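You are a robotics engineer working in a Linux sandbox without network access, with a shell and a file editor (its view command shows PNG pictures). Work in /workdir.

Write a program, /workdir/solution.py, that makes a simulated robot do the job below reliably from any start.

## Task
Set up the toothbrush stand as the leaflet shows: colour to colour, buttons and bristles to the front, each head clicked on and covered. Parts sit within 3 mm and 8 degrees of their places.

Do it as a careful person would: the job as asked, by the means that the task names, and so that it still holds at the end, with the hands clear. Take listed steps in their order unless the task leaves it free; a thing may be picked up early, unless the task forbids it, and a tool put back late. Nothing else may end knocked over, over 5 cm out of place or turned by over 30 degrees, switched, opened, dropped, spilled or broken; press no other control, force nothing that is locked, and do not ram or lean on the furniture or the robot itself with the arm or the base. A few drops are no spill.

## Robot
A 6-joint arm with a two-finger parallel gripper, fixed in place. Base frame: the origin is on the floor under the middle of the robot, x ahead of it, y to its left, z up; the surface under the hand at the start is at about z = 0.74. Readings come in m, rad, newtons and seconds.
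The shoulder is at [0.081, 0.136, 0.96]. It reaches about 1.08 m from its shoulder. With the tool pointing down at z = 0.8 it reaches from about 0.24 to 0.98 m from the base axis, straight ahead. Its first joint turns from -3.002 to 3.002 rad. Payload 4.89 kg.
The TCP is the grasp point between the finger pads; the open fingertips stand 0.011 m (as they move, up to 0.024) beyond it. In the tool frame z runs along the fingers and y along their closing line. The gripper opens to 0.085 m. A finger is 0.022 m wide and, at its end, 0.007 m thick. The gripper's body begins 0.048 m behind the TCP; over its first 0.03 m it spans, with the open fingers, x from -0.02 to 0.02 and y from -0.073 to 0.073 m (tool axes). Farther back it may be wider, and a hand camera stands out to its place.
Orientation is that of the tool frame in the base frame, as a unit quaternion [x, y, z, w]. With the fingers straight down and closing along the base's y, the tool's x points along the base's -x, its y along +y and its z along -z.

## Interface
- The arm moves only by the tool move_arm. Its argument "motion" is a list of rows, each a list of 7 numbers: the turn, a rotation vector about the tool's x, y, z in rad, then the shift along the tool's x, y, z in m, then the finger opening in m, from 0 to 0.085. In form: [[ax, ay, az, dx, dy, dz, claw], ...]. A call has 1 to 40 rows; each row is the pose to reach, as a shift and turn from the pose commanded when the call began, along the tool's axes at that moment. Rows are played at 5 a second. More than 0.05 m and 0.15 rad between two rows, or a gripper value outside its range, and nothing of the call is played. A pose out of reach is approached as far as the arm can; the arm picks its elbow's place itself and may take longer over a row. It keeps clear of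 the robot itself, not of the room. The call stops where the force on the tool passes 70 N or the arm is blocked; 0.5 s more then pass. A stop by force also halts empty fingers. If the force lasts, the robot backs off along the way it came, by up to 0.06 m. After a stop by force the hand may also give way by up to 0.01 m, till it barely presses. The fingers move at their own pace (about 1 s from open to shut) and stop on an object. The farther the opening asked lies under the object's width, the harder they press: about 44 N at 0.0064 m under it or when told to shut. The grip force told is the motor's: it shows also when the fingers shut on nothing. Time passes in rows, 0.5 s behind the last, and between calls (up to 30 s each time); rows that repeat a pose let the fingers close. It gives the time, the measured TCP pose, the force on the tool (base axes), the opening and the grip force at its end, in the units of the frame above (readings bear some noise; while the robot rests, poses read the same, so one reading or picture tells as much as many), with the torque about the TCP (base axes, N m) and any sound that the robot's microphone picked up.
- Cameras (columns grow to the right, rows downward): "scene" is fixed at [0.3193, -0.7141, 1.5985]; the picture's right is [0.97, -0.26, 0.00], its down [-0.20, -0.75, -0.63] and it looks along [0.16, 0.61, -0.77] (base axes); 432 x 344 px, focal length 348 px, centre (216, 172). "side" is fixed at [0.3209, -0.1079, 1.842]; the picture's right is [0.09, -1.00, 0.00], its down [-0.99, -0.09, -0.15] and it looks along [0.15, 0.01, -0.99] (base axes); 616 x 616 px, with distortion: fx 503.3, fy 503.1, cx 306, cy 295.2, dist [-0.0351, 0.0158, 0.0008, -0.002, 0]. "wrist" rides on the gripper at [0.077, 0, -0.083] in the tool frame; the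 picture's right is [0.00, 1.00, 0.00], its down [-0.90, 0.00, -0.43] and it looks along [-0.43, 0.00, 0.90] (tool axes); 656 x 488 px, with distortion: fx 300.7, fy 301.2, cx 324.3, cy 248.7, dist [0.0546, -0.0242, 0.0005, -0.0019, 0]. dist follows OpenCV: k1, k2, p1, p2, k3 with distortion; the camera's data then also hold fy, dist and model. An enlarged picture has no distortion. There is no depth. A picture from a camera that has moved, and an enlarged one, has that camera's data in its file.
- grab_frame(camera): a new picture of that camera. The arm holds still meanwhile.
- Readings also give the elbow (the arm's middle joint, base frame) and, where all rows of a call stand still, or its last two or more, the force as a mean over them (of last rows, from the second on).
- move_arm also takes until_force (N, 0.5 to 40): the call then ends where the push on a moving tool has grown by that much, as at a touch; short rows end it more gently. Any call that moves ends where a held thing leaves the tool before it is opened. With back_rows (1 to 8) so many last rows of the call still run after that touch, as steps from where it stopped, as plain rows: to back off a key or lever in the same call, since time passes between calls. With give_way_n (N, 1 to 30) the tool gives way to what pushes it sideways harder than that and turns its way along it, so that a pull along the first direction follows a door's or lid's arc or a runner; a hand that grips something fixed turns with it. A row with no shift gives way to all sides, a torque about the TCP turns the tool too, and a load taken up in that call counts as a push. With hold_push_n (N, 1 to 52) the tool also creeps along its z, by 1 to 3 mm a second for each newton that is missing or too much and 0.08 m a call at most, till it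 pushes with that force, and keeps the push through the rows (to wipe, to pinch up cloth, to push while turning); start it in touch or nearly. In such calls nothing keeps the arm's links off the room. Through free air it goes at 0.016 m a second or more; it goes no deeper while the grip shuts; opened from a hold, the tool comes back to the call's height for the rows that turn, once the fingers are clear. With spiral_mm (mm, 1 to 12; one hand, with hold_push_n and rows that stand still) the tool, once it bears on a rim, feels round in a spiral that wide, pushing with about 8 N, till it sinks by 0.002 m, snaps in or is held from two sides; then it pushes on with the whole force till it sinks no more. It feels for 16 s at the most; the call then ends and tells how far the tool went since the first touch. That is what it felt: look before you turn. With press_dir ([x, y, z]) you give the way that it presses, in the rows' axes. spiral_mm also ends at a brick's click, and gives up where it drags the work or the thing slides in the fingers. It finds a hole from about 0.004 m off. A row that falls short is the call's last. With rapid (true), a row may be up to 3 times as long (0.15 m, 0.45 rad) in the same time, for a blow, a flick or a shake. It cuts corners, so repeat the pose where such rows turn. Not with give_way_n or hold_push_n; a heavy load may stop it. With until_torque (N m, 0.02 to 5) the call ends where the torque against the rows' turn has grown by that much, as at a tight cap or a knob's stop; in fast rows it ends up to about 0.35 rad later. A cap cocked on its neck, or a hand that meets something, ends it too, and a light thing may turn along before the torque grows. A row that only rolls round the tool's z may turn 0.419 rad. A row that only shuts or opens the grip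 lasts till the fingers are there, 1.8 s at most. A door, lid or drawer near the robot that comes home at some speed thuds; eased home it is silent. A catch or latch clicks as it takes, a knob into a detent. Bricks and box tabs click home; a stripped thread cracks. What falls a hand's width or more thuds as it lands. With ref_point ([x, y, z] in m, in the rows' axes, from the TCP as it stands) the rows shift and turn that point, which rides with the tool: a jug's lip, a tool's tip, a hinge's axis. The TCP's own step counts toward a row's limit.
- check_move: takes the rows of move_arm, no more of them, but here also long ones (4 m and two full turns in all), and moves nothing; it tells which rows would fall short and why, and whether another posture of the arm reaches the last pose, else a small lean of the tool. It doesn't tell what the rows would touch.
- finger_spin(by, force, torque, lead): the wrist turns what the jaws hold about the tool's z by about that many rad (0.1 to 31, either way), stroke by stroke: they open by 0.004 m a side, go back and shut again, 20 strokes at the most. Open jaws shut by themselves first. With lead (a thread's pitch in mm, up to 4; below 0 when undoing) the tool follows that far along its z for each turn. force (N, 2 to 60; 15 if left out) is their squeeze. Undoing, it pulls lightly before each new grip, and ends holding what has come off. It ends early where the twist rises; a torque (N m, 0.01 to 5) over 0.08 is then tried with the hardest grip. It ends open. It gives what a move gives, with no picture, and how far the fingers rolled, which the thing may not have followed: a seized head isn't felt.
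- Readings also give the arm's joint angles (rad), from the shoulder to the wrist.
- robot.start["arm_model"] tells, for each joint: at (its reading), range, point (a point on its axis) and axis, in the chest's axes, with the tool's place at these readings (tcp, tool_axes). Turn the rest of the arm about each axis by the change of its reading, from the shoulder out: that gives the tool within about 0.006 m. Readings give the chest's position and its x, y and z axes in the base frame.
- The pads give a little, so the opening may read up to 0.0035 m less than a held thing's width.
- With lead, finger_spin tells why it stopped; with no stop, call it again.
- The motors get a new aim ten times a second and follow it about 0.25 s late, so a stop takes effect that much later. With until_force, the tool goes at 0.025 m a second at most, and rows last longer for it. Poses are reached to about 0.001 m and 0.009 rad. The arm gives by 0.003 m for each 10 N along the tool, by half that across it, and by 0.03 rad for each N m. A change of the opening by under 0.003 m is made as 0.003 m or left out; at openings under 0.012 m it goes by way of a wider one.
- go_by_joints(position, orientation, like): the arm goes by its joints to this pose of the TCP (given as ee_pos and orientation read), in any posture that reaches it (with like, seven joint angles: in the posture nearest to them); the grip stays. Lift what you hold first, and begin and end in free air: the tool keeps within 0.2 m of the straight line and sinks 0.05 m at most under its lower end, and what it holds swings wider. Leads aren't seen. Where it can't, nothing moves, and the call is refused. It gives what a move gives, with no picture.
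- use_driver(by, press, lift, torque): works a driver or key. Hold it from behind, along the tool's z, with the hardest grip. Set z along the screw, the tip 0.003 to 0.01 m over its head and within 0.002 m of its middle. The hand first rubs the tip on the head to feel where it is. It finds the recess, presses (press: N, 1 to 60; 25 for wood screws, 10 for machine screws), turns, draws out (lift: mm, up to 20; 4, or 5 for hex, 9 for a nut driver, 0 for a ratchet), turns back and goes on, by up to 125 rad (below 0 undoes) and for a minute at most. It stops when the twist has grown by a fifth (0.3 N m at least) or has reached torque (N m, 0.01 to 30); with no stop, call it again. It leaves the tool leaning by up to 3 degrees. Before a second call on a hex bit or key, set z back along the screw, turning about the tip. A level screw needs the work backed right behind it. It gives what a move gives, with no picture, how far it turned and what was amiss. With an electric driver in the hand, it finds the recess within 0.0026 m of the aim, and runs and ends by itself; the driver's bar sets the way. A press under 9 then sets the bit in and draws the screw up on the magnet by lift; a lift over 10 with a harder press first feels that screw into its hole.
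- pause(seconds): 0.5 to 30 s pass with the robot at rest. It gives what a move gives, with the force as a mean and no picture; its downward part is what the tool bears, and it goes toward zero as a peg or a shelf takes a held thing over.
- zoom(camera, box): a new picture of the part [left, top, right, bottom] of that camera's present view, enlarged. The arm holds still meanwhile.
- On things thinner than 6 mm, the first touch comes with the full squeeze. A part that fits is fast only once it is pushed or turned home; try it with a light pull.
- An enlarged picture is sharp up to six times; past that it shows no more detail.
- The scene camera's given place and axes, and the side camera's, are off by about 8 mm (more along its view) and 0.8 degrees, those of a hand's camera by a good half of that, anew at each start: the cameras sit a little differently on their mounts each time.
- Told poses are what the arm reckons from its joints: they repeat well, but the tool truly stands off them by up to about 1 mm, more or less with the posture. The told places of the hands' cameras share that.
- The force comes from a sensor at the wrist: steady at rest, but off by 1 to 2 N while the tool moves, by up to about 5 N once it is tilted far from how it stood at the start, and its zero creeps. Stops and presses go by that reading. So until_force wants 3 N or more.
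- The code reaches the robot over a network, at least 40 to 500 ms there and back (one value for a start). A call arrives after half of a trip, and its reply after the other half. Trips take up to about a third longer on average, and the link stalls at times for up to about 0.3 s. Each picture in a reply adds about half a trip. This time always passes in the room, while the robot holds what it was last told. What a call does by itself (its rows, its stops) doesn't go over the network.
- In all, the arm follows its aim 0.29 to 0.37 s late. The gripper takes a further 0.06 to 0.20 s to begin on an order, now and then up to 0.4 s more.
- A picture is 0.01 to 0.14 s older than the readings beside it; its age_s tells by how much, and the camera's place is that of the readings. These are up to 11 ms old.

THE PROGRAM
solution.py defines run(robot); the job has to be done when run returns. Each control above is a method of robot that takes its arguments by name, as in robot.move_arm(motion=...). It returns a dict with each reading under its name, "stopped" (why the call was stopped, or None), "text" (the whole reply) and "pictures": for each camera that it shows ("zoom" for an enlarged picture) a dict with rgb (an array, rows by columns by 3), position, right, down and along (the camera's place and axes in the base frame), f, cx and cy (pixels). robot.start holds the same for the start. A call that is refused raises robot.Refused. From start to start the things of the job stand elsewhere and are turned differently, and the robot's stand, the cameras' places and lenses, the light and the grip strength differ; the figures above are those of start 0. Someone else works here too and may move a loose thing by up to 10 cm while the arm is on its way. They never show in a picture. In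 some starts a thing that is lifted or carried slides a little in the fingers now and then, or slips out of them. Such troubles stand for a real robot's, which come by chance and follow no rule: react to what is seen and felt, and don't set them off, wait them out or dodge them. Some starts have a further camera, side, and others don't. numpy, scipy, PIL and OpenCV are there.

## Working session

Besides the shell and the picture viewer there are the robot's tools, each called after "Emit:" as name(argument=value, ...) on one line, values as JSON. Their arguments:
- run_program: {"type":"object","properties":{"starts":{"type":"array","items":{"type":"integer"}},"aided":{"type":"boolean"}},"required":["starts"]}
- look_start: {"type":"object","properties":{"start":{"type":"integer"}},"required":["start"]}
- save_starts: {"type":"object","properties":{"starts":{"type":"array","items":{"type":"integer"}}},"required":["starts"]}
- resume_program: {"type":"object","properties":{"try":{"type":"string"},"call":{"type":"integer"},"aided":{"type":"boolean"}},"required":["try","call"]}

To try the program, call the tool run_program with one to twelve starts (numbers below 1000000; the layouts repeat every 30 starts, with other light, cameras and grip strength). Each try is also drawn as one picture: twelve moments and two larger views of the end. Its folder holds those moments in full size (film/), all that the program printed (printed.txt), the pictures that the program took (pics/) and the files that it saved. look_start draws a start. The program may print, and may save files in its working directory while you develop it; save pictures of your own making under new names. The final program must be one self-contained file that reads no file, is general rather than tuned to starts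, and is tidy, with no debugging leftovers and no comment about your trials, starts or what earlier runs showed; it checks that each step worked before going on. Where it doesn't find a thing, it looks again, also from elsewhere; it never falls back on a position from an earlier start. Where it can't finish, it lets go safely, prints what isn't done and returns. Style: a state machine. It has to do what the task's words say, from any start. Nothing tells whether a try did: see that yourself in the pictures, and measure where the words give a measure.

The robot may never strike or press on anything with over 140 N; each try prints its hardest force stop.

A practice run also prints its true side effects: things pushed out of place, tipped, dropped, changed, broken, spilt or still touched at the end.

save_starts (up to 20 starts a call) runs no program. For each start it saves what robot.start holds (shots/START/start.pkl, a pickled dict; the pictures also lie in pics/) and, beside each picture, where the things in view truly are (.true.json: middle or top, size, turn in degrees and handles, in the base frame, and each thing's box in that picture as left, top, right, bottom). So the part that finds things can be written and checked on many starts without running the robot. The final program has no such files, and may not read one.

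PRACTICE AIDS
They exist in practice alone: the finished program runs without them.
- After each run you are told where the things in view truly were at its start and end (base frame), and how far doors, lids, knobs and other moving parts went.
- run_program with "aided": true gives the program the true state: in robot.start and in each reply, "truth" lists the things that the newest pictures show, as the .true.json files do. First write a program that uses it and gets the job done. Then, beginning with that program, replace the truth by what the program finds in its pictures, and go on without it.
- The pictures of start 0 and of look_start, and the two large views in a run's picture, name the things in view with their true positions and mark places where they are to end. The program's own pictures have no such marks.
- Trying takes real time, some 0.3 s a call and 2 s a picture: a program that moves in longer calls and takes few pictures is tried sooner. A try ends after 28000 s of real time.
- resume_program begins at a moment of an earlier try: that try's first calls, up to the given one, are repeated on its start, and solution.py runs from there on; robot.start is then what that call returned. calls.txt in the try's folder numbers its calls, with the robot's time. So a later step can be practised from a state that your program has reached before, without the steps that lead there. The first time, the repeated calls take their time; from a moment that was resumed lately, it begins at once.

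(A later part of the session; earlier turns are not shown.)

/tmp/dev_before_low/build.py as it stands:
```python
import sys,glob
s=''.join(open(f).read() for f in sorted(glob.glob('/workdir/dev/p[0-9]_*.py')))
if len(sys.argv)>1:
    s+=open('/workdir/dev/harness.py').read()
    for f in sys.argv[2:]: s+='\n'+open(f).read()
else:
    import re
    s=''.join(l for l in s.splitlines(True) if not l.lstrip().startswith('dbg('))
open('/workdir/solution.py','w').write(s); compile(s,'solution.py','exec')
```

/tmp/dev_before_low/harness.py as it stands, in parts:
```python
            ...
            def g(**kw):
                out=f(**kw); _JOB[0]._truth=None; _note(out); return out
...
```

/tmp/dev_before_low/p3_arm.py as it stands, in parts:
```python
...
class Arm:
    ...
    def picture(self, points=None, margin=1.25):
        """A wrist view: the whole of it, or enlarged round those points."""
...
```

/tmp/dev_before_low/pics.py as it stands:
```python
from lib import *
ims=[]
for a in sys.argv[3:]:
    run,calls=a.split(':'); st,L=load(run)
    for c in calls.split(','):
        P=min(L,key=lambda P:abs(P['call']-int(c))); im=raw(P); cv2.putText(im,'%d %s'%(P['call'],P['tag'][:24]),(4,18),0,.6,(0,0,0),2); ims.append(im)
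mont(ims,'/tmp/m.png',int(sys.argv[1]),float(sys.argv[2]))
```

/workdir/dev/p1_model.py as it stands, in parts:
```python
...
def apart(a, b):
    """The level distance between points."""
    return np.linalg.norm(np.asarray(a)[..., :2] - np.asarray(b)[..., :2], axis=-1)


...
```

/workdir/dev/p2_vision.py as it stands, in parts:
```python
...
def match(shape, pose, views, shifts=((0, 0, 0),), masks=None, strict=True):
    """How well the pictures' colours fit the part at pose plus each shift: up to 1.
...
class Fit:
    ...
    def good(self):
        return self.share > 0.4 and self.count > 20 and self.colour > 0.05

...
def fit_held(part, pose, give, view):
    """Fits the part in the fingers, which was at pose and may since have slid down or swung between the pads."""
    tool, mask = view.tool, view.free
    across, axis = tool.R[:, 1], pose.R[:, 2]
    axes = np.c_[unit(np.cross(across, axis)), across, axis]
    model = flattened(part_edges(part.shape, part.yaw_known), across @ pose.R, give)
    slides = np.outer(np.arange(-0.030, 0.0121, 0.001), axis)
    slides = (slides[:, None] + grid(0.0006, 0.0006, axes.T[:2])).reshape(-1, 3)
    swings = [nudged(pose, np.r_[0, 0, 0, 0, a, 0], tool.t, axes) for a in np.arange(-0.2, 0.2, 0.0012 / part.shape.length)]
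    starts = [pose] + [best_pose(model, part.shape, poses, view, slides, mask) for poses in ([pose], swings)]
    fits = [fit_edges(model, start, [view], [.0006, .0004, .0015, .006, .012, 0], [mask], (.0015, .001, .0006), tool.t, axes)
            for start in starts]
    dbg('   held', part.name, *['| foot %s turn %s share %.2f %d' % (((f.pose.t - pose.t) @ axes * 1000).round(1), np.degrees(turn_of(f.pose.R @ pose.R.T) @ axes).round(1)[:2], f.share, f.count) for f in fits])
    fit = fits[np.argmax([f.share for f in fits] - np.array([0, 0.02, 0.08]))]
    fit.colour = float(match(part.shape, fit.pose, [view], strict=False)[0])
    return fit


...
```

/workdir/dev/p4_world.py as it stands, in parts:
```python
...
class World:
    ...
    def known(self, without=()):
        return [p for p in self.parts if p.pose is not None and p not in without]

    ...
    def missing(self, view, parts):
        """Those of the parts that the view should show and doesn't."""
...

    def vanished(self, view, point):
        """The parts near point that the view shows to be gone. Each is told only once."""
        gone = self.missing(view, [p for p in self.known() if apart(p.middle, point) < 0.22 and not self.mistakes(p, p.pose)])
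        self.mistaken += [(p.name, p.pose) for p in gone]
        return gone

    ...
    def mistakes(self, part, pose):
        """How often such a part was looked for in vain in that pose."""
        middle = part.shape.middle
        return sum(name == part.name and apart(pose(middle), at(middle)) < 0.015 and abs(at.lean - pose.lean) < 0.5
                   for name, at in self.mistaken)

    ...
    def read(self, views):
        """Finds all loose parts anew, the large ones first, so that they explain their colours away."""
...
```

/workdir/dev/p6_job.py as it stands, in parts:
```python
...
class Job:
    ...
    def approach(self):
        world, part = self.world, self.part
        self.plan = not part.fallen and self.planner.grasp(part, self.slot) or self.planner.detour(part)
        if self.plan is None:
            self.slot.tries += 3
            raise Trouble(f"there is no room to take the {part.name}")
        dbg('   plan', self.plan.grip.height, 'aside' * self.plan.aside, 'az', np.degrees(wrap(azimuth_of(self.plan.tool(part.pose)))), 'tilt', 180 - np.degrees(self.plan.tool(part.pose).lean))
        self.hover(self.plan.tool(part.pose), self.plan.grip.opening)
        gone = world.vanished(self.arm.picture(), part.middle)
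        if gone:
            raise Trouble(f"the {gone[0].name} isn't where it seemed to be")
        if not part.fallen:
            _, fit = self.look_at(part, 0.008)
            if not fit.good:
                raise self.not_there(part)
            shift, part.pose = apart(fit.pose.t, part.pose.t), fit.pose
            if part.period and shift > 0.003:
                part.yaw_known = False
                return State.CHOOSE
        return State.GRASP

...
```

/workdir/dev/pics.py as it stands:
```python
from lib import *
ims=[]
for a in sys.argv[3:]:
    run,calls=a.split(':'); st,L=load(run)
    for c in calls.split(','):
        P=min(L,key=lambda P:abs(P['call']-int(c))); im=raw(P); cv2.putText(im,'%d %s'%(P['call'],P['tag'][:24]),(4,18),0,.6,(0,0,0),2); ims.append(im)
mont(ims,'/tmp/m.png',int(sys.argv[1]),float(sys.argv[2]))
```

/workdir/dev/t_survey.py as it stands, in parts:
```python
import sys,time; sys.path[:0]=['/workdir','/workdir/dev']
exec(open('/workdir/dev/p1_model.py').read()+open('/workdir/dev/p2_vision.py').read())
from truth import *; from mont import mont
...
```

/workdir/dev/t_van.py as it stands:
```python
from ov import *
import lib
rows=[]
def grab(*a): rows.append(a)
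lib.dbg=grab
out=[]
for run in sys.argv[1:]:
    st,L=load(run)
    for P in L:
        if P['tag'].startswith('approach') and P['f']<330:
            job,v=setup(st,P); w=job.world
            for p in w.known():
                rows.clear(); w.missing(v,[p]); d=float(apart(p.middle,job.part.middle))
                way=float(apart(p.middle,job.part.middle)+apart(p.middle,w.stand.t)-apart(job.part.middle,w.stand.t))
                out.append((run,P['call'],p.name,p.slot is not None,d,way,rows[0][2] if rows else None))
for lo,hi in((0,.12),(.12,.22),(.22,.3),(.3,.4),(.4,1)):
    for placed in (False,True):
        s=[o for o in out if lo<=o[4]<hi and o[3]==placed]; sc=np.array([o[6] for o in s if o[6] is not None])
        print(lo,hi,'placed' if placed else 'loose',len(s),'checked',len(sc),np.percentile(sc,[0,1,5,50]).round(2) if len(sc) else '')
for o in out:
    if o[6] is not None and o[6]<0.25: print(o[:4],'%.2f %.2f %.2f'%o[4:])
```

View /tmp/m.png

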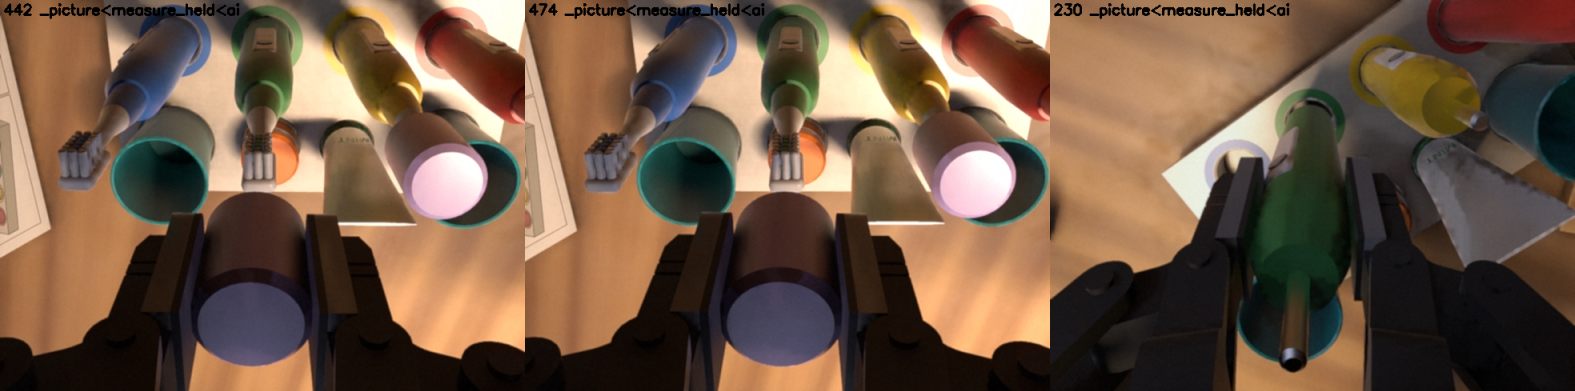

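```bash
cd /workdir && cat runs/02[234]_*/dbg.txt | grep " locate " | awk '{n=$3; if($4=="handle"||$4=="head") n=$4; print n, $(NF-3), $NF}' | python3 -c "
import sys,collections,numpy as np
d=collections.defaultdict(list)
for l in sys.stdin:
    n,s,c=l.split(); d[n].append((float(s),float(c)))
for n,v in d.items():
    v=np.array(v); g=v[v[:,0]>0.55]; print(n,len(v),'colour pct of well-fitting',np.percentile(g[:,1],[0,1,5,25,50]).round(2),'share pct',np.percentile(v[:,0],[0,2,5,25,50]).round(2))
"; cd dev; sed -i "s/P\['tag'\].startswith('approach')/'approach' in P['tag']/" t_van.py; python3 t_van.py 023_start33 023_start37 023_start39 023_start40 023_start43 023_start44 023_start45 022_start41 022_start36 022_start32 023_start47 | tail -50
```

```text
cup 79 colour pct of well-fitting [0.14 0.16 0.26 0.49 0.61] share pct [0.13 0.18 0.23 0.83 0.89]
floss 38 colour pct of well-fitting [0.38 0.43 0.55 0.83 0.89] share pct [0.83 0.85 0.86 0.89 0.9 ]
tube 57 colour pct of well-fitting [0.18 0.19 0.29 0.55 0.8 ] share pct [0.51 0.57 0.64 0.72 0.77]
handle 398 colour pct of well-fitting [0.2  0.33 0.4  0.47 0.62] share pct [0.07 0.56 0.62 0.71 0.76]
head 314 colour pct of well-fitting [-0.08  0.12  0.5   0.56  0.68] share pct [0.5  0.56 0.59 0.8  0.86]
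cover 119 colour pct of well-fitting [0.19 0.36 0.63 0.84 0.91] share pct [0.85 0.86 0.87 0.89 0.92]
0 0.12 loose 432 checked 397 [0.18 0.27 0.53 0.8 ]
0 0.12 placed 46 checked 32 [0.35 0.35 0.35 0.57]
0.12 0.22 loose 312 checked 128 [0.19 0.29 0.66 0.87]
0.12 0.22 placed 321 checked 103 [0.25 0.27 0.29 0.62]
0.22 0.3 loose 179 checked 14 [0.73 0.73 0.73 0.88]
0.22 0.3 placed 489 checked 27 [0.4  0.41 0.48 0.7 ]
0.3 0.4 loose 171 checked 10 [0.63 0.63 0.66 0.86]
0.3 0.4 placed 488 checked 1 [0.67 0.67 0.67 0.67]
0.4 1 loose 651 checked 11 [0.86 0.87 0.88 0.91]
0.4 1 placed 168 checked 0 
('023_start33', 178, 'cover', False) 0.11 0.06 0.19
('023_start37', 251, 'cover', False) 0.10 0.09 0.18
('023_start37', 307, 'cover', False) 0.13 0.08 0.22
('023_start40', 278, 'cover', False) 0.15 0.15 0.19
('023_start43', 369, 'cover', False) 0.12 0.03 0.22
('022_start41', 225, 'cover', False) 0.11 0.05 0.23
```

```bash
cd /workdir/dev && python3 - <<'E'
def sub(f,a,b):
    s=open(f).read(); assert s.count(a)==1,(f,a,s.count(a)); open(f,'w').write(s.replace(a,b))
sub('p2_vision.py','''    fit = fits[np.argmax([f.share for f in fits] - np.array([0, 0.02, 0.08]))]
    fit.colour = float(match(part.shape, fit.pose, [view], strict=False)[0])
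    return fit
''','''    return fits[np.argmax([f.share for f in fits] - np.array([0, 0.02, 0.08]))]
''')
sub('p2_vision.py','return self.share > 0.4 and self.count > 20 and self.colour > 0.05','return self.count > 20 and self.share > (0.4 if self.colour > 0.05 else 0.8)')
sub('p4_world.py','''    def vanished(self, view, point):
        """The parts near point that the view shows to be gone. Each is told only once."""
        gone = self.missing(view, [p for p in self.known() if apart(p.middle, point) < 0.22 and not self.mistakes(p, p.pose)])''','''    def vanished(self, view):
        """The parts that the view shows to be gone. Each is told only once."""
        gone = self.missing(view, [p for p in self.known() if not self.mistakes(p, p.pose)])''')
sub('p6_job.py','world.vanished(self.arm.picture(), part.middle)','world.vanished(self.arm.picture())')
E
cd .. && python3 dev/build.py debug
```

```text
(no output)
```

Emit:
run_program(starts=[33,45,47,32,37,43,48,49], aided=true)

```text
start 33: the program ran to its end; ended at 700 s after 354 calls; force stops 0; side effects: none; picture: runs/025_start33/film.png
truly, at the start (base frame, m): toothbrush stand middle [0.587, -0.121, 0.754], turned -85.0 degrees; red toothbrush handle middle [0.433, 0.028, 0.818], turned -80.0 degrees; head cover middle [0.403, -0.269, 0.756], turned 174.0 degrees; yellow toothbrush handle middle [0.635, 0.128, 0.818], turned -88.0 degrees; head cover middle [0.53, -0.374, 0.756], turned -74.0 degrees; green toothbrush handle middle [0.586, 0.095, 0.818], turned -29.0 degrees; head cover middle [0.566, -0.435, 0.756], turned -102.0 degrees; blue toothbrush handle middle [0.424, 0.116, 0.818], turned -78.0 degrees; head cover middle [0.475, -0.356, 0.756], turned -142.0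 degrees; rinse cup middle [0.762, 0.262, 0.779], turned -115.0 degrees; toothpaste tube middle [0.476, 0.212, 0.8], turned -108.0 degrees; floss pot middle [0.387, -0.39, 0.764], turned 133.0 degrees; rinse cup middle [0.533, -0.514, 0.779], turned 51.0 degrees; red brush head middle [0.626, -0.43, 0.786], turned -96.0 degrees; yellow brush head middle [0.636, -0.343, 0.786], turned -96.0 degrees; green brush head middle [0.622, -0.474, 0.786], turned -96.0 degrees
truly, at the end (base frame, m): toothbrush stand middle [0.587, -0.121, 0.754], turned -85.0 degrees; red toothbrush handle middle [0.543, -0.041, 0.826], turned -84.0 degrees; head cover middle [0.545, -0.041, 0.941], turned -120.0 degrees; yellow toothbrush handle middle [0.548, -0.096, 0.826], turned -85.0 degrees; head cover middle [0.55, -0.097, 0.942], turned -9.0 degrees; green toothbrush handle middle [0.553, -0.152, 0.826], turned -84.0 degrees; head cover middle [0.559, -0.208, 0.941], turned -53.0 degrees; blue toothbrush handle middle [0.557, -0.208, 0.826], turned -86.0 degrees; head cover middle [0.555, -0.153, 0.942], turned -77.0 degrees; rinse cup middle [0.625, -0.206, 0.787], turned -170.0 degrees; toothpaste tube middle [0.614, -0.094, 0.808], turned -85.0 degrees; floss pot middle [0.62, -0.143, 0.772], turned 123.0 degrees; rinse cup middle [0.61, -0.031, 0.787], turned 101.0 degrees; red brush head middle [0.543, -0.041, 0.919], turned -83.0 degrees; yellow brush head middle [0.548, -0.096, 0.919], turned -85.0 degrees; green brush head middle [0.553, -0.152, 0.919], turned -85.0 degrees
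The stand is set up.
pictures 113 real 812 s

start 45: the program ran to its end; ended at 730 s after 381 calls; force stops 0; side effects: none; picture: runs/025_start45/film.png
truly, at the start (base frame, m): toothbrush stand middle [0.67, -0.075, 0.754], turned -97.0 degrees; red toothbrush handle middle [0.539, 0.212, 0.818], turned -64.0 degrees; head cover middle [0.626, -0.291, 0.756], turned -114.0 degrees; yellow toothbrush handle middle [0.664, 0.146, 0.818], turned -101.0 degrees; head cover middle [0.541, -0.186, 0.756], turned -86.0 degrees; green toothbrush handle middle [0.581, 0.278, 0.818], turned -87.0 degrees; head cover middle [0.558, -0.318, 0.756], turned 109.0 degrees; blue toothbrush handle middle [0.515, 0.146, 0.818], turned -79.0 degrees; head cover middle [0.571, -0.384, 0.756], turned -111.0 degrees; rinse cup middle [0.525, 0.031, 0.779], turned 137.0 degrees; toothpaste tube middle [0.732, 0.358, 0.8], turned 36.0 degrees; floss pot middle [0.504, -0.114, 0.764], turned -19.0 degrees; rinse cup middle [0.706, -0.493, 0.779], turned -148.0 degrees; red brush head middle [0.705, -0.337, 0.786], turned -105.0 degrees; yellow brush head middle [0.728, -0.252, 0.786], turned -105.0 degrees; green brush head middle [0.693, -0.379, 0.786], turned -105.0 degrees
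truly, at the end (base frame, m): toothbrush stand middle [0.67, -0.075, 0.754], turned -97.0 degrees; red toothbrush handle middle [0.643, 0.013, 0.826], turned -96.0 degrees; head cover middle [0.638, -0.043, 0.941], turned 45.0 degrees; yellow toothbrush handle middle [0.636, -0.043, 0.826], turned -98.0 degrees; head cover middle [0.645, 0.013, 0.941], turned 80.0 degrees; green toothbrush handle middle [0.63, -0.099, 0.826], turned -97.0 degrees; head cover middle [0.631, -0.099, 0.941], turned 146.0 degrees; blue toothbrush handle middle [0.623, -0.155, 0.826], turned -99.0 degrees; head cover middle [0.624, -0.155, 0.941], turned -73.0 degrees; rinse cup middle [0.71, 0.008, 0.787], turned 145.0 degrees; toothpaste tube middle [0.703, -0.055, 0.808], turned -97.0 degrees; floss pot middle [0.697, -0.104, 0.772], turned -71.0 degrees; rinse cup middle [0.688, -0.167, 0.787], turned -125.0 degrees; red brush head middle [0.643, 0.013, 0.919], turned -97.0 degrees; yellow brush head middle [0.636, -0.043, 0.919], turned -96.0 degrees; green brush head middle [0.63, -0.099, 0.919], turned -96.0 degrees
grasp: the fingers didn't shut on the cover
The stand is set up.
pictures 126 real 830 s

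start 47: the program ran to its end; ended at 1207 s after 656 calls; force stops 0; side effects: none; picture: runs/025_start47/film.png
truly, at the start (base frame, m): toothbrush stand middle [0.554, 0.045, 0.754], turned 12.0 degrees; red toothbrush handle middle [0.431, 0.342, 0.818], turned -92.0 degrees; head cover middle [0.379, -0.105, 0.756], turned -26.0 degrees; yellow toothbrush handle middle [0.473, 0.198, 0.818], turned -128.0 degrees; head cover middle [0.348, -0.194, 0.756], turned -70.0 degrees; green toothbrush handle middle [0.379, 0.397, 0.818], turned -85.0 degrees; head cover middle [0.422, -0.193, 0.756], turned 179.0 degrees; blue toothbrush handle middle [0.498, 0.26, 0.818], turned -67.0 degrees; head cover middle [0.487, -0.261, 0.756], turned -59.0 degrees; rinse cup middle [0.564, 0.257, 0.779], turned -78.0 degrees; toothpaste tube middle [0.535, 0.376, 0.8], turned 150.0 degrees; floss pot middle [0.461, -0.412, 0.764], turned 132.0 degrees; rinse cup middle [0.671, -0.108, 0.779], turned -97.0 degrees; red brush head middle [0.586, -0.275, 0.786], turned -97.0 degrees; yellow brush head middle [0.597, -0.187, 0.786], turned -97.0 degrees; green brush head middle [0.58, -0.318, 0.786], turned -97.0 degrees
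truly, at the end (base frame, m): toothbrush stand middle [0.554, 0.045, 0.754], turned 12.0 degrees; red toothbrush handle middle [0.479, -0.008, 0.826], turned 12.0 degrees; head cover middle [0.644, 0.027, 0.942], turned 15.0 degrees; yellow toothbrush handle middle [0.535, 0.003, 0.826], turned 11.0 degrees; head cover middle [0.589, 0.015, 0.941], turned -104.0 degrees; green toothbrush handle middle [0.589, 0.014, 0.826], turned 12.0 degrees; head cover middle [0.479, -0.007, 0.941], turned 110.0 degrees; blue toothbrush handle middle [0.645, 0.025, 0.826], turned 13.0 degrees; head cover middle [0.535, 0.004, 0.941], turned -84.0 degrees; rinse cup middle [0.634, 0.092, 0.787], turned -37.0 degrees; toothpaste tube middle [0.524, 0.068, 0.808], turned -168.0 degrees; floss pot middle [0.573, 0.079, 0.772], turned -172.0 degrees; rinse cup middle [0.462, 0.056, 0.787], turned -86.0 degrees; red brush head middle [0.479, -0.008, 0.919], turned 11.0 degrees; yellow brush head middle [0.535, 0.003, 0.919], turned 12.0 degrees; green brush head middle [0.589, 0.014, 0.919], turned 12.0 degrees
carry: the arm was stopped (stopped in row 15: the held thing left the tool; the commanded pose is now the measured one)
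set_down: the arm was stopped (stopped in row 19: the held thing left the tool; the commanded pose is now the measured one)
verify: the cover on the red head is off by 4.2 mm and 3 degrees
verify: the cover on the red head is off by 3.7 mm and 3 degrees
verify: the cover on the red head is off by 3.6 mm and 2 degrees
verify: the cover on the red head is off by 3.5 mm and 3 degrees
verify: the cover on the red head is off by 3.6 mm and 2 degrees
verify: the cover on the red head is off by 3.6 mm and 3 degrees
verify: the cover on the red head is off by 3.7 mm and 1 degrees
verify: the cover on the red head is off by 3.6 mm and 1 degrees
verify: the cover on the red head is off by 3.5 mm and 1 degrees
verify: the cover on the red head is off by 3.5 mm and 2 degrees
verify: the cover on the red head is off by 3.5 mm and 2 degrees
verify: the cover on the red head is off by 3.4 mm and 3 degrees
Not done: cover on the red head
pictures 224 real 1373 s

start 32: the program ran to its end; ended at 706 s after 343 calls; force stops 0; side effects: none; picture: runs/025_start32/film.png
truly, at the start (base frame, m): toothbrush stand middle [0.601, -0.036, 0.754], turned 147.0 degrees; red toothbrush handle middle [0.582, 0.206, 0.818], turned -88.0 degrees; head cover middle [0.46, -0.236, 0.756], turned -87.0 degrees; yellow toothbrush handle middle [0.667, 0.131, 0.818], turned -127.0 degrees; head cover middle [0.405, -0.223, 0.756], turned -26.0 degrees; green toothbrush handle middle [0.638, 0.311, 0.818], turned -29.0 degrees; head cover middle [0.469, -0.325, 0.756], turned 92.0 degrees; blue toothbrush handle middle [0.439, 0.17, 0.818], turned -106.0 degrees; head cover middle [0.478, -0.414, 0.756], turned -60.0 degrees; rinse cup middle [0.817, 0.196, 0.779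], turned -145.0 degrees; toothpaste tube middle [0.56, 0.28, 0.8], turned 26.0 degrees; floss pot middle [0.749, -0.226, 0.764], turned -25.0 degrees; rinse cup middle [0.638, -0.42, 0.779], turned 168.0 degrees; red brush head middle [0.626, -0.285, 0.786], turned -79.0 degrees; yellow brush head middle [0.609, -0.199, 0.786], turned -79.0 degrees; green brush head middle [0.635, -0.329, 0.786], turned -79.0 degrees
truly, at the end (base frame, m): toothbrush stand middle [0.601, -0.036, 0.754], turned 147.0 degrees; red toothbrush handle middle [0.692, -0.051, 0.826], turned 147.0 degrees; head cover middle [0.693, -0.052, 0.941], turned 178.0 degrees; yellow toothbrush handle middle [0.645, -0.02, 0.826], turned 147.0 degrees; head cover middle [0.645, -0.022, 0.942], turned 60.0 degrees; green toothbrush handle middle [0.599, 0.01, 0.826], turned 149.0 degrees; head cover middle [0.598, 0.009, 0.941], turned -137.0 degrees; blue toothbrush handle middle [0.551, 0.042, 0.826], turned 145.0 degrees; head cover middle [0.55, 0.04, 0.941], turned 71.0 degrees; rinse cup middle [0.659, -0.109, 0.787], turned -164.0 degrees; toothpaste tube middle [0.606, -0.074, 0.808], turned -33.0 degrees; floss pot middle [0.564, -0.048, 0.772], turned -43.0 degrees; rinse cup middle [0.511, -0.012, 0.787], turned -166.0 degrees; red brush head middle [0.692, -0.051, 0.919], turned 148.0 degrees; yellow brush head middle [0.645, -0.02, 0.919], turned 148.0 degrees; green brush head middle [0.599, 0.01, 0.919], turned 147.0 degrees
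The stand is set up.
pictures 108 real 792 s

start 37: the program ran to its end; ended at 767 s after 419 calls; force stops 0; side effects: none; picture: runs/025_start37/film.png
truly, at the start (base frame, m): toothbrush stand middle [0.617, -0.09, 0.754], turned 108.0 degrees; red toothbrush handle middle [0.466, 0.171, 0.818], turned -84.0 degrees; head cover middle [0.503, -0.295, 0.756], turned -66.0 degrees; yellow toothbrush handle middle [0.602, 0.127, 0.818], turned -135.0 degrees; head cover middle [0.494, -0.35, 0.756], turned -112.0 degrees; green toothbrush handle middle [0.487, 0.239, 0.818], turned -59.0 degrees; head cover middle [0.488, -0.411, 0.756], turned -70.0 degrees; blue toothbrush handle middle [0.448, 0.071, 0.818], turned -103.0 degrees; head cover middle [0.482, -0.501, 0.756], turned -112.0 degrees; rinse cup middle [0.429, -0.023, 0.779], turned -143.0 degrees; toothpaste tube middle [0.809, 0.16, 0.8], turned 45.0 degrees; floss pot middle [0.563, -0.496, 0.764], turned 104.0 degrees; rinse cup middle [0.79, -0.116, 0.779], turned 26.0 degrees; red brush head middle [0.586, -0.385, 0.786], turned -80.0 degrees; yellow brush head middle [0.571, -0.298, 0.786], turned -80.0 degrees; green brush head middle [0.593, -0.428, 0.786], turned -80.0 degrees
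truly, at the end (base frame, m): toothbrush stand middle [0.617, -0.09, 0.754], turned 108.0 degrees; red toothbrush handle middle [0.678, -0.159, 0.826], turned 107.0 degrees; head cover middle [0.676, -0.159, 0.941], turned 26.0 degrees; yellow toothbrush handle middle [0.661, -0.106, 0.826], turned 107.0 degrees; head cover middle [0.66, -0.106, 0.941], turned -40.0 degrees; green toothbrush handle middle [0.644, -0.051, 0.826], turned 108.0 degrees; head cover middle [0.642, -0.052, 0.941], turned -22.0 degrees; blue toothbrush handle middle [0.626, 0.001, 0.826], turned 106.0 degrees; head cover middle [0.625, 0.0, 0.941], turned 116.0 degrees; rinse cup middle [0.562, -0.015, 0.787], turned -125.0 degrees; toothpaste tube middle [0.597, -0.122, 0.808], turned -72.0 degrees; floss pot middle [0.58, -0.075, 0.772], turned -103.0 degrees; rinse cup middle [0.615, -0.183, 0.787], turned 13.0 degrees; red brush head middle [0.678, -0.159, 0.919], turned 108.0 degrees; yellow brush head middle [0.661, -0.106, 0.919], turned 110.0 degrees; green brush head middle [0.644, -0.051, 0.919], turned 108.0 degrees
approach: there is no room to take the yellow head
The stand is set up.
pictures 143 real 854 s

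start 43: the program ran to its end; ended at 1074 s after 621 calls; force stops 0; side effects: none; picture: runs/025_start43/film.png
truly, at the start (base frame, m): toothbrush stand middle [0.67, 0.003, 0.754], turned -93.0 degrees; red toothbrush handle middle [0.613, 0.271, 0.818], turned -94.0 degrees; head cover middle [0.566, -0.197, 0.756], turned 21.0 degrees; yellow toothbrush handle middle [0.814, 0.203, 0.818], turned -144.0 degrees; head cover middle [0.682, -0.183, 0.756], turned -76.0 degrees; green toothbrush handle middle [0.756, 0.34, 0.818], turned -56.0 degrees; head cover middle [0.617, -0.275, 0.756], turned -121.0 degrees; blue toothbrush handle middle [0.559, 0.101, 0.818], turned -79.0 degrees; head cover middle [0.624, -0.406, 0.756], turned -97.0 degrees; rinse cup middle [0.902, -0.017, 0.779], turned -60.0 degrees; toothpaste tube middle [0.819, 0.003, 0.8], turned 21.0 degrees; floss pot middle [0.826, -0.438, 0.764], turned -100.0 degrees; rinse cup middle [0.698, -0.255, 0.779], turned 135.0 degrees; red brush head middle [0.791, -0.287, 0.786], turned -86.0 degrees; yellow brush head middle [0.784, -0.199, 0.786], turned -86.0 degrees; green brush head middle [0.794, -0.331, 0.786], turned -86.0 degrees
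truly, at the end (base frame, m): toothbrush stand middle [0.67, 0.003, 0.754], turned -93.0 degrees; red toothbrush handle middle [0.637, 0.089, 0.826], turned -93.0 degrees; head cover middle [0.634, -0.023, 0.942], turned 48.0 degrees; yellow toothbrush handle middle [0.634, 0.032, 0.826], turned -92.0 degrees; head cover middle [0.636, 0.032, 0.941], turned -108.0 degrees; green toothbrush handle middle [0.632, -0.023, 0.826], turned -92.0 degrees; head cover middle [0.631, -0.079, 0.941], turned -64.0 degrees; blue toothbrush handle middle [0.629, -0.079, 0.826], turned -93.0 degrees; head cover middle [0.624, -0.406, 0.756], turned -97.0 degrees; rinse cup middle [0.696, -0.086, 0.787], turned -65.0 degrees; toothpaste tube middle [0.701, 0.027, 0.808], turned -93.0 degrees; floss pot middle [0.699, -0.024, 0.772], turned -133.0 degrees; rinse cup middle [0.704, 0.089, 0.787], turned 163.0 degrees; red brush head middle [0.646, 0.072, 0.776], turned 131.0 degrees; yellow brush head middle [0.634, 0.032, 0.919], turned -92.0 degrees; green brush head middle [0.632, -0.023, 0.919], turned -92.0 degrees
grasp: the fingers didn't shut on the cup
press: the red head can't be felt
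approach: the red head can't be made out where it seemed to be
approach: the red head can't be made out where it seemed to be
approach: the red head can't be made out where it seemed to be
approach: the red head can't be made out where it seemed to be
approach: the red head can't be made out where it seemed to be
inspect: the red head can't be made out where it seemed to be
inspect: the red head can't be made out where it seemed to be
inspect: the red head can't be made out where it seemed to be
approach: there is no room to take the yellow head
Not done: red head, cover on the red head
pictures 254 real 1136 s

start 48: the program ran to its end; ended at 901 s after 471 calls; force stops 0; side effects: none; picture: runs/025_start48/film.png
truly, at the start (base frame, m): toothbrush stand middle [0.62, -0.162, 0.754], turned 89.0 degrees; red toothbrush handle middle [0.635, 0.091, 0.818], turned -69.0 degrees; head cover middle [0.655, -0.351, 0.756], turned -63.0 degrees; yellow toothbrush handle middle [0.635, 0.031, 0.818], turned -85.0 degrees; head cover middle [0.576, -0.373, 0.756], turned 84.0 degrees; green toothbrush handle middle [0.56, 0.204, 0.818], turned -58.0 degrees; head cover middle [0.568, -0.426, 0.756], turned -61.0 degrees; blue toothbrush handle middle [0.58, 0.091, 0.818], turned -114.0 degrees; head cover middle [0.532, -0.482, 0.756], turned -88.0 degrees; rinse cup middle [0.788, 0.221, 0.779], turned -146.0 degrees; toothpaste tube middle [0.846, -0.129, 0.8], turned 92.0 degrees; floss pot middle [0.508, -0.124, 0.764], turned 118.0 degrees; rinse cup middle [0.758, -0.17, 0.779], turned -143.0 degrees; red brush head middle [0.775, -0.431, 0.786], turned -55.0 degrees; yellow brush head middle [0.725, -0.358, 0.786], turned -55.0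 degrees; green brush head middle [0.8, -0.467, 0.786], turned -55.0 degrees
truly, at the end (base frame, m): toothbrush stand middle [0.62, -0.162, 0.754], turned 89.0 degrees; red toothbrush handle middle [0.656, -0.246, 0.826], turned 90.0 degrees; head cover middle [0.654, -0.247, 0.942], turned -19.0 degrees; yellow toothbrush handle middle [0.657, -0.191, 0.826], turned 87.0 degrees; head cover middle [0.656, -0.19, 0.941], turned 116.0 degrees; green toothbrush handle middle [0.658, -0.134, 0.826], turned 89.0 degrees; head cover middle [0.657, -0.079, 0.941], turned -178.0 degrees; blue toothbrush handle middle [0.658, -0.079, 0.826], turned 87.0 degrees; head cover middle [0.657, -0.135, 0.941], turned -29.0 degrees; rinse cup middle [0.591, -0.073, 0.787], turned -162.0 degrees; toothpaste tube middle [0.59, -0.186, 0.808], turned 90.0 degrees; floss pot middle [0.59, -0.136, 0.772], turned -153.0 degrees; rinse cup middle [0.589, -0.249, 0.787], turned -155.0 degrees; red brush head middle [0.656, -0.246, 0.919], turned 89.0 degrees; yellow brush head middle [0.657, -0.191, 0.919], turned 90.0 degrees; green brush head middle [0.658, -0.134, 0.919], turned 90.0 degrees
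grasp: the fingers didn't shut on the cover
carry: the arm was stopped (stopped in row 23: the held thing left the tool; the commanded pose is now the measured one)
The stand is set up.
pictures 153 real 972 s

start 49: the program ran to its end; ended at 609 s after 346 calls; force stops 0; side effects: none; picture: runs/025_start49/film.png
truly, at the start (base frame, m): toothbrush stand middle [0.631, -0.005, 0.754], turned -75.0 degrees; red toothbrush handle middle [0.646, 0.317, 0.818], turned -81.0 degrees; head cover middle [0.492, -0.13, 0.756], turned -98.0 degrees; yellow toothbrush handle middle [0.606, 0.211, 0.818], turned -108.0 degrees; head cover middle [0.447, -0.145, 0.756], turned -100.0 degrees; green toothbrush handle middle [0.457, 0.259, 0.818], turned -52.0 degrees; head cover middle [0.473, -0.235, 0.756], turned -65.0 degrees; blue toothbrush handle middle [0.546, 0.213, 0.818], turned -82.0 degrees; head cover middle [0.559, -0.247, 0.756], turned 142.0 degrees; rinse cup middle [0.771, 0.194, 0.779], turned 157.0 degrees; toothpaste tube middle [0.499, 0.023, 0.8], turned -78.0 degrees; floss pot middle [0.799, -0.164, 0.764], turned 54.0 degrees; rinse cup middle [0.75, -0.332, 0.779], turned -94.0 degrees; red brush head middle [0.645, -0.297, 0.786], turned -93.0 degrees; yellow brush head middle [0.65, -0.209, 0.786], turned -93.0 degrees; green brush head middle [0.642, -0.341, 0.786], turned -93.0 degrees
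truly, at the end (base frame, m): toothbrush stand middle [0.631, -0.005, 0.754], turned -75.0 degrees; red toothbrush handle middle [0.573, 0.066, 0.826], turned -75.0 degrees; head cover middle [0.575, 0.067, 0.942], turned -105.0 degrees; yellow toothbrush handle middle [0.588, 0.012, 0.826], turned -75.0 degrees; head cover middle [0.589, 0.013, 0.941], turned -40.0 degrees; green toothbrush handle middle [0.603, -0.042, 0.826], turned -70.0 degrees; head cover middle [0.619, -0.095, 0.941], turned -6.0 degrees; blue toothbrush handle middle [0.618, -0.095, 0.826], turned -75.0 degrees; head cover middle [0.605, -0.041, 0.941], turned -69.0 degrees; rinse cup middle [0.637, 0.088, 0.787], turned 157.0 degrees; toothpaste tube middle [0.653, 0.027, 0.808], turned -71.0 degrees; floss pot middle [0.666, -0.022, 0.772], turned 20.0 degrees; rinse cup middle [0.683, -0.082, 0.787], turned -78.0 degrees; red brush head middle [0.573, 0.066, 0.919], turned -73.0 degrees; yellow brush head middle [0.588, 0.012, 0.919], turned -74.0 degrees; green brush head middle [0.603, -0.042, 0.919], turned -74.0 degrees
The stand is set up.
pictures 114 real 718 s
```

```bash
cd /workdir && n=$(grep -n "== INSPECT red head" runs/025_start43/dbg.txt | head -1 | cut -d: -f1); sed -n "$n,$((n+75))p" runs/025_start43/dbg.txt | cut -c1-250
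```

```text
[206] == INSPECT red head t 393.2000
[207]    play 9  [ 0.7622 -0.276   0.8887] e [ 0.4 -0.2  0.1] F [1.2, 1.1, 0.5] w 0.0375 g 0.1000  
[208]    locate red head moved [-0.1268  0.7709] at [ 0.7908 -0.2864] yaw 0.0 share 0.9211 70 colour 1.0492
[208]    front -86.9209 1.8527 0.9180
[208] == APPROACH red head t 396.1000
[208]    plan 0.0620  az 3.0791 tilt 0.0000
[209]    play 6  [ 0.791  -0.2859  0.8755] e [ 0.2  0.5 -0.4] F [0.3, 1.5, -0.4] w 0.0208 g 0.0000  
[210]    there? cover 0.7891
[210]    there? red head 0.8146
[210]    there? yellow head 0.6183
[210]    there? green head 0.8466
[210]    there? blue head 0.6403
[211]    locate red head moved [3.2717 0.84  ] at [ 0.7941 -0.2856] yaw -86.9 share 0.5534 57 colour 0.8469
[211] == CHOOSE red head t 398.4000
[211] == INSPECT red head t 398.4000
[212]    play 6  [ 0.765  -0.274   0.8787] e [0.1 0.3 0.1] F [0.5, 0.7, 0.6] w 0.0208 g 0.1000  
[213]    locate red head moved [-3.472  -0.6785] at [ 0.7906 -0.2863] yaw -86.9 share 0.9870 76 colour 1.1010
[213]    front -87.1061 1.7691 0.9117
[213] == APPROACH red head t 401.1000
[213]    plan 0.0620  az 2.8939 tilt 0.0000
[214]    play 6  [ 0.7909 -0.2858  0.8757] e [ 0.3  0.5 -0.2] F [0.1, 1.5, 0.0] w 0.0208 g 0.0000  
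[215]    there? cover 0.7916
[215]    there? red head 0.8122
[215]    there? yellow head 0.6129
[215]    there? green head 0.8226
[215]    there? blue head 0.6346
[216]    locate red head moved [0.1657 0.2146] at [ 0.7908 -0.2861] yaw -87.1 share 0.8095 85 colour 0.8406
[216] == GRASP red head t 403.4000
[217]    play 3 {'until_force': 6} [ 0.7906 -0.2861  0.8537] e [-0.2 -0.  -0.2] F [0.6, 0.8, -0.5] w 0.0208 g 0.1000  
[218]    play 10 {'until_force': 5} [ 0.7908 -0.2863  0.8117] e [ 0.  -0.2 -0.4] F [0.4, 0.7, -0.2] w 0.0208 g 0.1000  
[219]    play 2  [ 0.7908 -0.2864  0.8118] e [ 0.  -0.2 -0.1] F [0.4, 0.2, -0.5] w 0.0109 g 46.8000  
[220]    play 3  [ 0.7911 -0.2866  0.8271] e [ 0.3 -0.4  0.2] F [0.0, 0.5, -0.9] w 0.0109 g 47.3000  
[220] == CARRY red head t 411.8000
[220]    low [6, 6, 6, 3, 3, 3, 3, 3, 3, 3, 3, 3, 3, 3, 3, 3, 3, 3, 3, 3, 3, 3, 3, 3, 3, 3, 6, 11, 17, 19, 20, 20]
[221]    play 30  [0.6364 0.0895 1.0001] e [-1.2 -0.   0.3] F [0.3, 0.9, -1.1] w 0.0087 g 46.7000  
[221] == AIM red head t 419.0000
[222]    TRUE red brush head [0.656 0.082 0.947] -93.0000 {'tilt': 13, 'foot_top_z': [0.909, 0.984]}
[222]    held red head | foot [0.1 0.3 0.5] turn [ 0.1 -0. ] share 0.24 15 | foot [-0.9  0.5 -2.7] turn [-0.   0.2] share 0.39 30 | foot [-10.9   0.  -27.2] turn [-0.2 10.3] share 0.61 52
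[222]    locate red handle moved [-0.2006  0.13  ] at [0.6373 0.0896] yaw -93.6 share 0.9333 42 colour 0.1958
[222] == INSERT red head t 419.0000
[223]    play 16 {'until_force': 4} [0.6324 0.0894 0.9684] e [ 0.2 -0.1 -0.1] F [0.9, 0.5, 0.1] w 0.0087 g 47.2000  
[223]    left -4.1046 False
[223] == CLICK red head t 423.6000
[224]    play 2  [0.6329 0.0894 0.9656] e [ 0.6 -0.1  0.1] F [1.0, 0.9, 1.0] w 0.0087 g 47.0000  
[225]    play 2  [0.6324 0.0892 0.9625] e [ 0.1 -0.3  0. ] F [1.3, 0.8, -0.4] w 0.0087 g 46.6000  
[226]    play 2  [0.6325 0.0892 0.9593] e [ 0.2 -0.3 -0.2] F [0.7, 1.2, 0.1] w 0.0087 g 46.9000  
[227]    play 2  [0.6325 0.0893 0.9564] e [ 0.2 -0.2 -0.1] F [1.0, 0.6, -0.6] w 0.0087 g 46.4000  
[227] == RELEASE red head t 428.3000
[228]    play 2  [0.6325 0.0893 0.9564] e [ 0.2 -0.2 -0.1] F [1.0, 0.8, -0.5] w 0.0205 g 0.1000  
[229]    play 5  [0.6325 0.0893 1.0186] e [ 0.2 -0.2  0.1] F [0.3, 0.8, 0.3] w 0.0205 g 0.0000  
[229] == VERIFY red head t 431.4000
[230]    TRUE red brush head [0.646 0.072 0.776] 131.0000 {'tilt': 89, 'foot_top_z': [0.765, 0.787]}
[230]    locate red head moved [-4.6698  3.4161] at [0.6327 0.0931] yaw -93.0 share 0.2273 25 colour 0.3681
[230]    height 5.5000
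[230] == PRESS red head t 431.4000
[231]    play 3  [0.6404 0.0897 1.0288] e [-0.1  0.3  0.1] F [0.3, 0.3, 0.2] w 0.0000 g 37.8000  
[232]    play 2  [0.6403 0.0897 1.0288] e [-0.2  0.2  0. ] F [0.6, 0.4, 0.0] w 0.0000 g 37.7000  
[233]    play 15 {'until_force': 4} [0.6411 0.0891 0.9762] e [ 0.6 -0.3  0.5] F [0.1, 0.8, -0.1] w 0.0000 g 37.8000  
[233] !! TROUBLE PRESS the red head can't be felt
[233] == RECOVER red head t 438.1000
[234]    play 2  [0.6414 0.0893 0.9753] e [ 0.7  0.  -0.6] F [0.7, -0.1, 0.1] w 0.0208 g 0.1000  
[234] == SURVEY red head t 439.6000
[235]    play 2  [0.6403 0.0886 0.9954] e [-0.4 -0.7 -0.6] F [-0.2, 0.3, -0.7] w 0.0208 g 0.0000  
[236]    play 8  [ 0.453  -0.0789  1.0801] e [-0.  1.  0.] F [0.4, 0.5, -0.4] w 0.0853 g 0.1000  
[238]    play 9  [ 0.3071 -0.3425  1.0806] e [-0.7 -0.7  0.5] F [0.5, -0.2, -0.8] w 0.0853 g 0.2000  
[240]    play 8  [ 0.5202 -0.468   1.0813] e [-0.   0.4  1.2] F [0.5, 1.7, -0.6] w 0.0853 g 0.0000  
[242]    play 7  [ 0.6576 -0.292   1.0812] e [-0.2  0.9  1.1] F [0.2, 0.4, -0.9] w 0.0853 g 0.1000  
[244]    play 8  [ 0.7185 -0.0503  1.0801] e [ 0.3 -0.1  0. ] F [0.2, -0.1, -0.6] w 0.0853 g 0.0000  
[246]    play 9  [0.6567 0.2392 1.0809] e [-1.1 -0.2  0.8] F [0.7, -0.3, -1.3] w 0.0853 g 0.0000  
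[248]    play 8  [0.3894 0.2432 1.0807] e [-0.7 -0.6  0.6] F [0.5, 0.2, -0.7] w 0.0853 g 0.1000  
[249]    stand stays? 0.5462 343 0.0010
[249]    read cover (0.87, [0.624, -0.406, 0.756], 0) (0.87, [0.684, -0.184, 0.756], 0)
[249]    read cover (0.87, [0.684, -0.184, 0.756], 0) (0.85, [0.618, -0.275, 0.756], 0)
[249]    read cover (0.85, [0.618, -0.275, 0.756], 0) (0.64, [0.566, -0.195, 0.756], 0)
[249]    read cover (0.64, [0.566, -0.195, 0.756], 0)
[249]    read yellow head (0.86, [0.784, -0.199, 0.786], 0) (0.66, [0.787, -0.199, 0.776], 0)
```

```bash
cd /workdir && n=$(grep -n "== INSPECT red head" runs/025_start43/dbg.txt | head -1 | cut -d: -f1); sed -n "$((n+76)),$((n+125))p" runs/025_start43/dbg.txt | grep -v "play" | cut -c1-220; cd dev; python3 pics.py 3 0.8 025_start43:210,211,222,230,251,253
```

```text
[249]    read green head (0.9, [0.794, -0.331, 0.786], 0) (0.68, [0.797, -0.332, 0.776], 0)
[249]    read blue head (0.83, [0.788, -0.243, 0.786], 0) (0.65, [0.792, -0.244, 0.776], 0)
[249] == CHOOSE red head t 459.4000
[249] == INSPECT red head t 459.4000
[249] == APPROACH red head t 459.4000
[249]    plan 0.0620  az -2.9959 tilt 0.0000
[251]    there? yellow handle 0.5776
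[251]    there? green handle 0.6406
[251]    there? blue handle 0.7832
[251]    there? cup 0.6825
[251]    there? tube 0.6309
[251]    there? floss 0.7920
[251]    there? cover 0.4385
[251]    there? red head 0.3866
[251]    there? yellow head 0.9092
[251]    there? blue head 0.8646
[252]    locate red head moved [-7.692  -4.1637] at [0.6296 0.0855] yaw -93.0 share 0.2871 29 colour 0.2560
[252] !! TROUBLE APPROACH the red head can't be made out where it seemed to be
[252] == RECOVER red head t 463.9000
[252] == SURVEY red head t 463.9000
[276]    stand stays? 0.5764 513 0.0008
[276]    read cover (0.89, [0.684, -0.184, 0.756], 0) (0.86, [0.625, -0.407, 0.756], 0)
[276]    read cover (0.86, [0.625, -0.407, 0.756], 0) (0.83, [0.618, -0.275, 0.756], 0)
[276]    read cover (0.83, [0.618, -0.275, 0.756], 0) (0.72, [0.566, -0.197, 0.756], 0)
[276]    read cover (0.72, [0.566, -0.197, 0.756], 0)
[276]    read yellow head (0.86, [0.784, -0.199, 0.786], 0) (0.68, [0.787, -0.199, 0.776], 0)
[276]    read green head (0.93, [0.794, -0.331, 0.786], 0) (0.73, [0.797, -0.333, 0.776], 0)
[276]    read blue head (0.85, [0.788, -0.244, 0.786], 0) (0.68, [0.792, -0.244, 0.776], 0)
[276] == CHOOSE red head t 497.8000
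[276] == INSPECT red head t 497.8000
[276] == APPROACH red head t 497.8000
[276]    plan 0.0620  az -2.9959 tilt 0.0000
[278]    there? yellow handle 0.6150
[278]    there? green handle 0.6475
[278]    there? blue handle 0.7744
[278]    there? cup 0.6501
```

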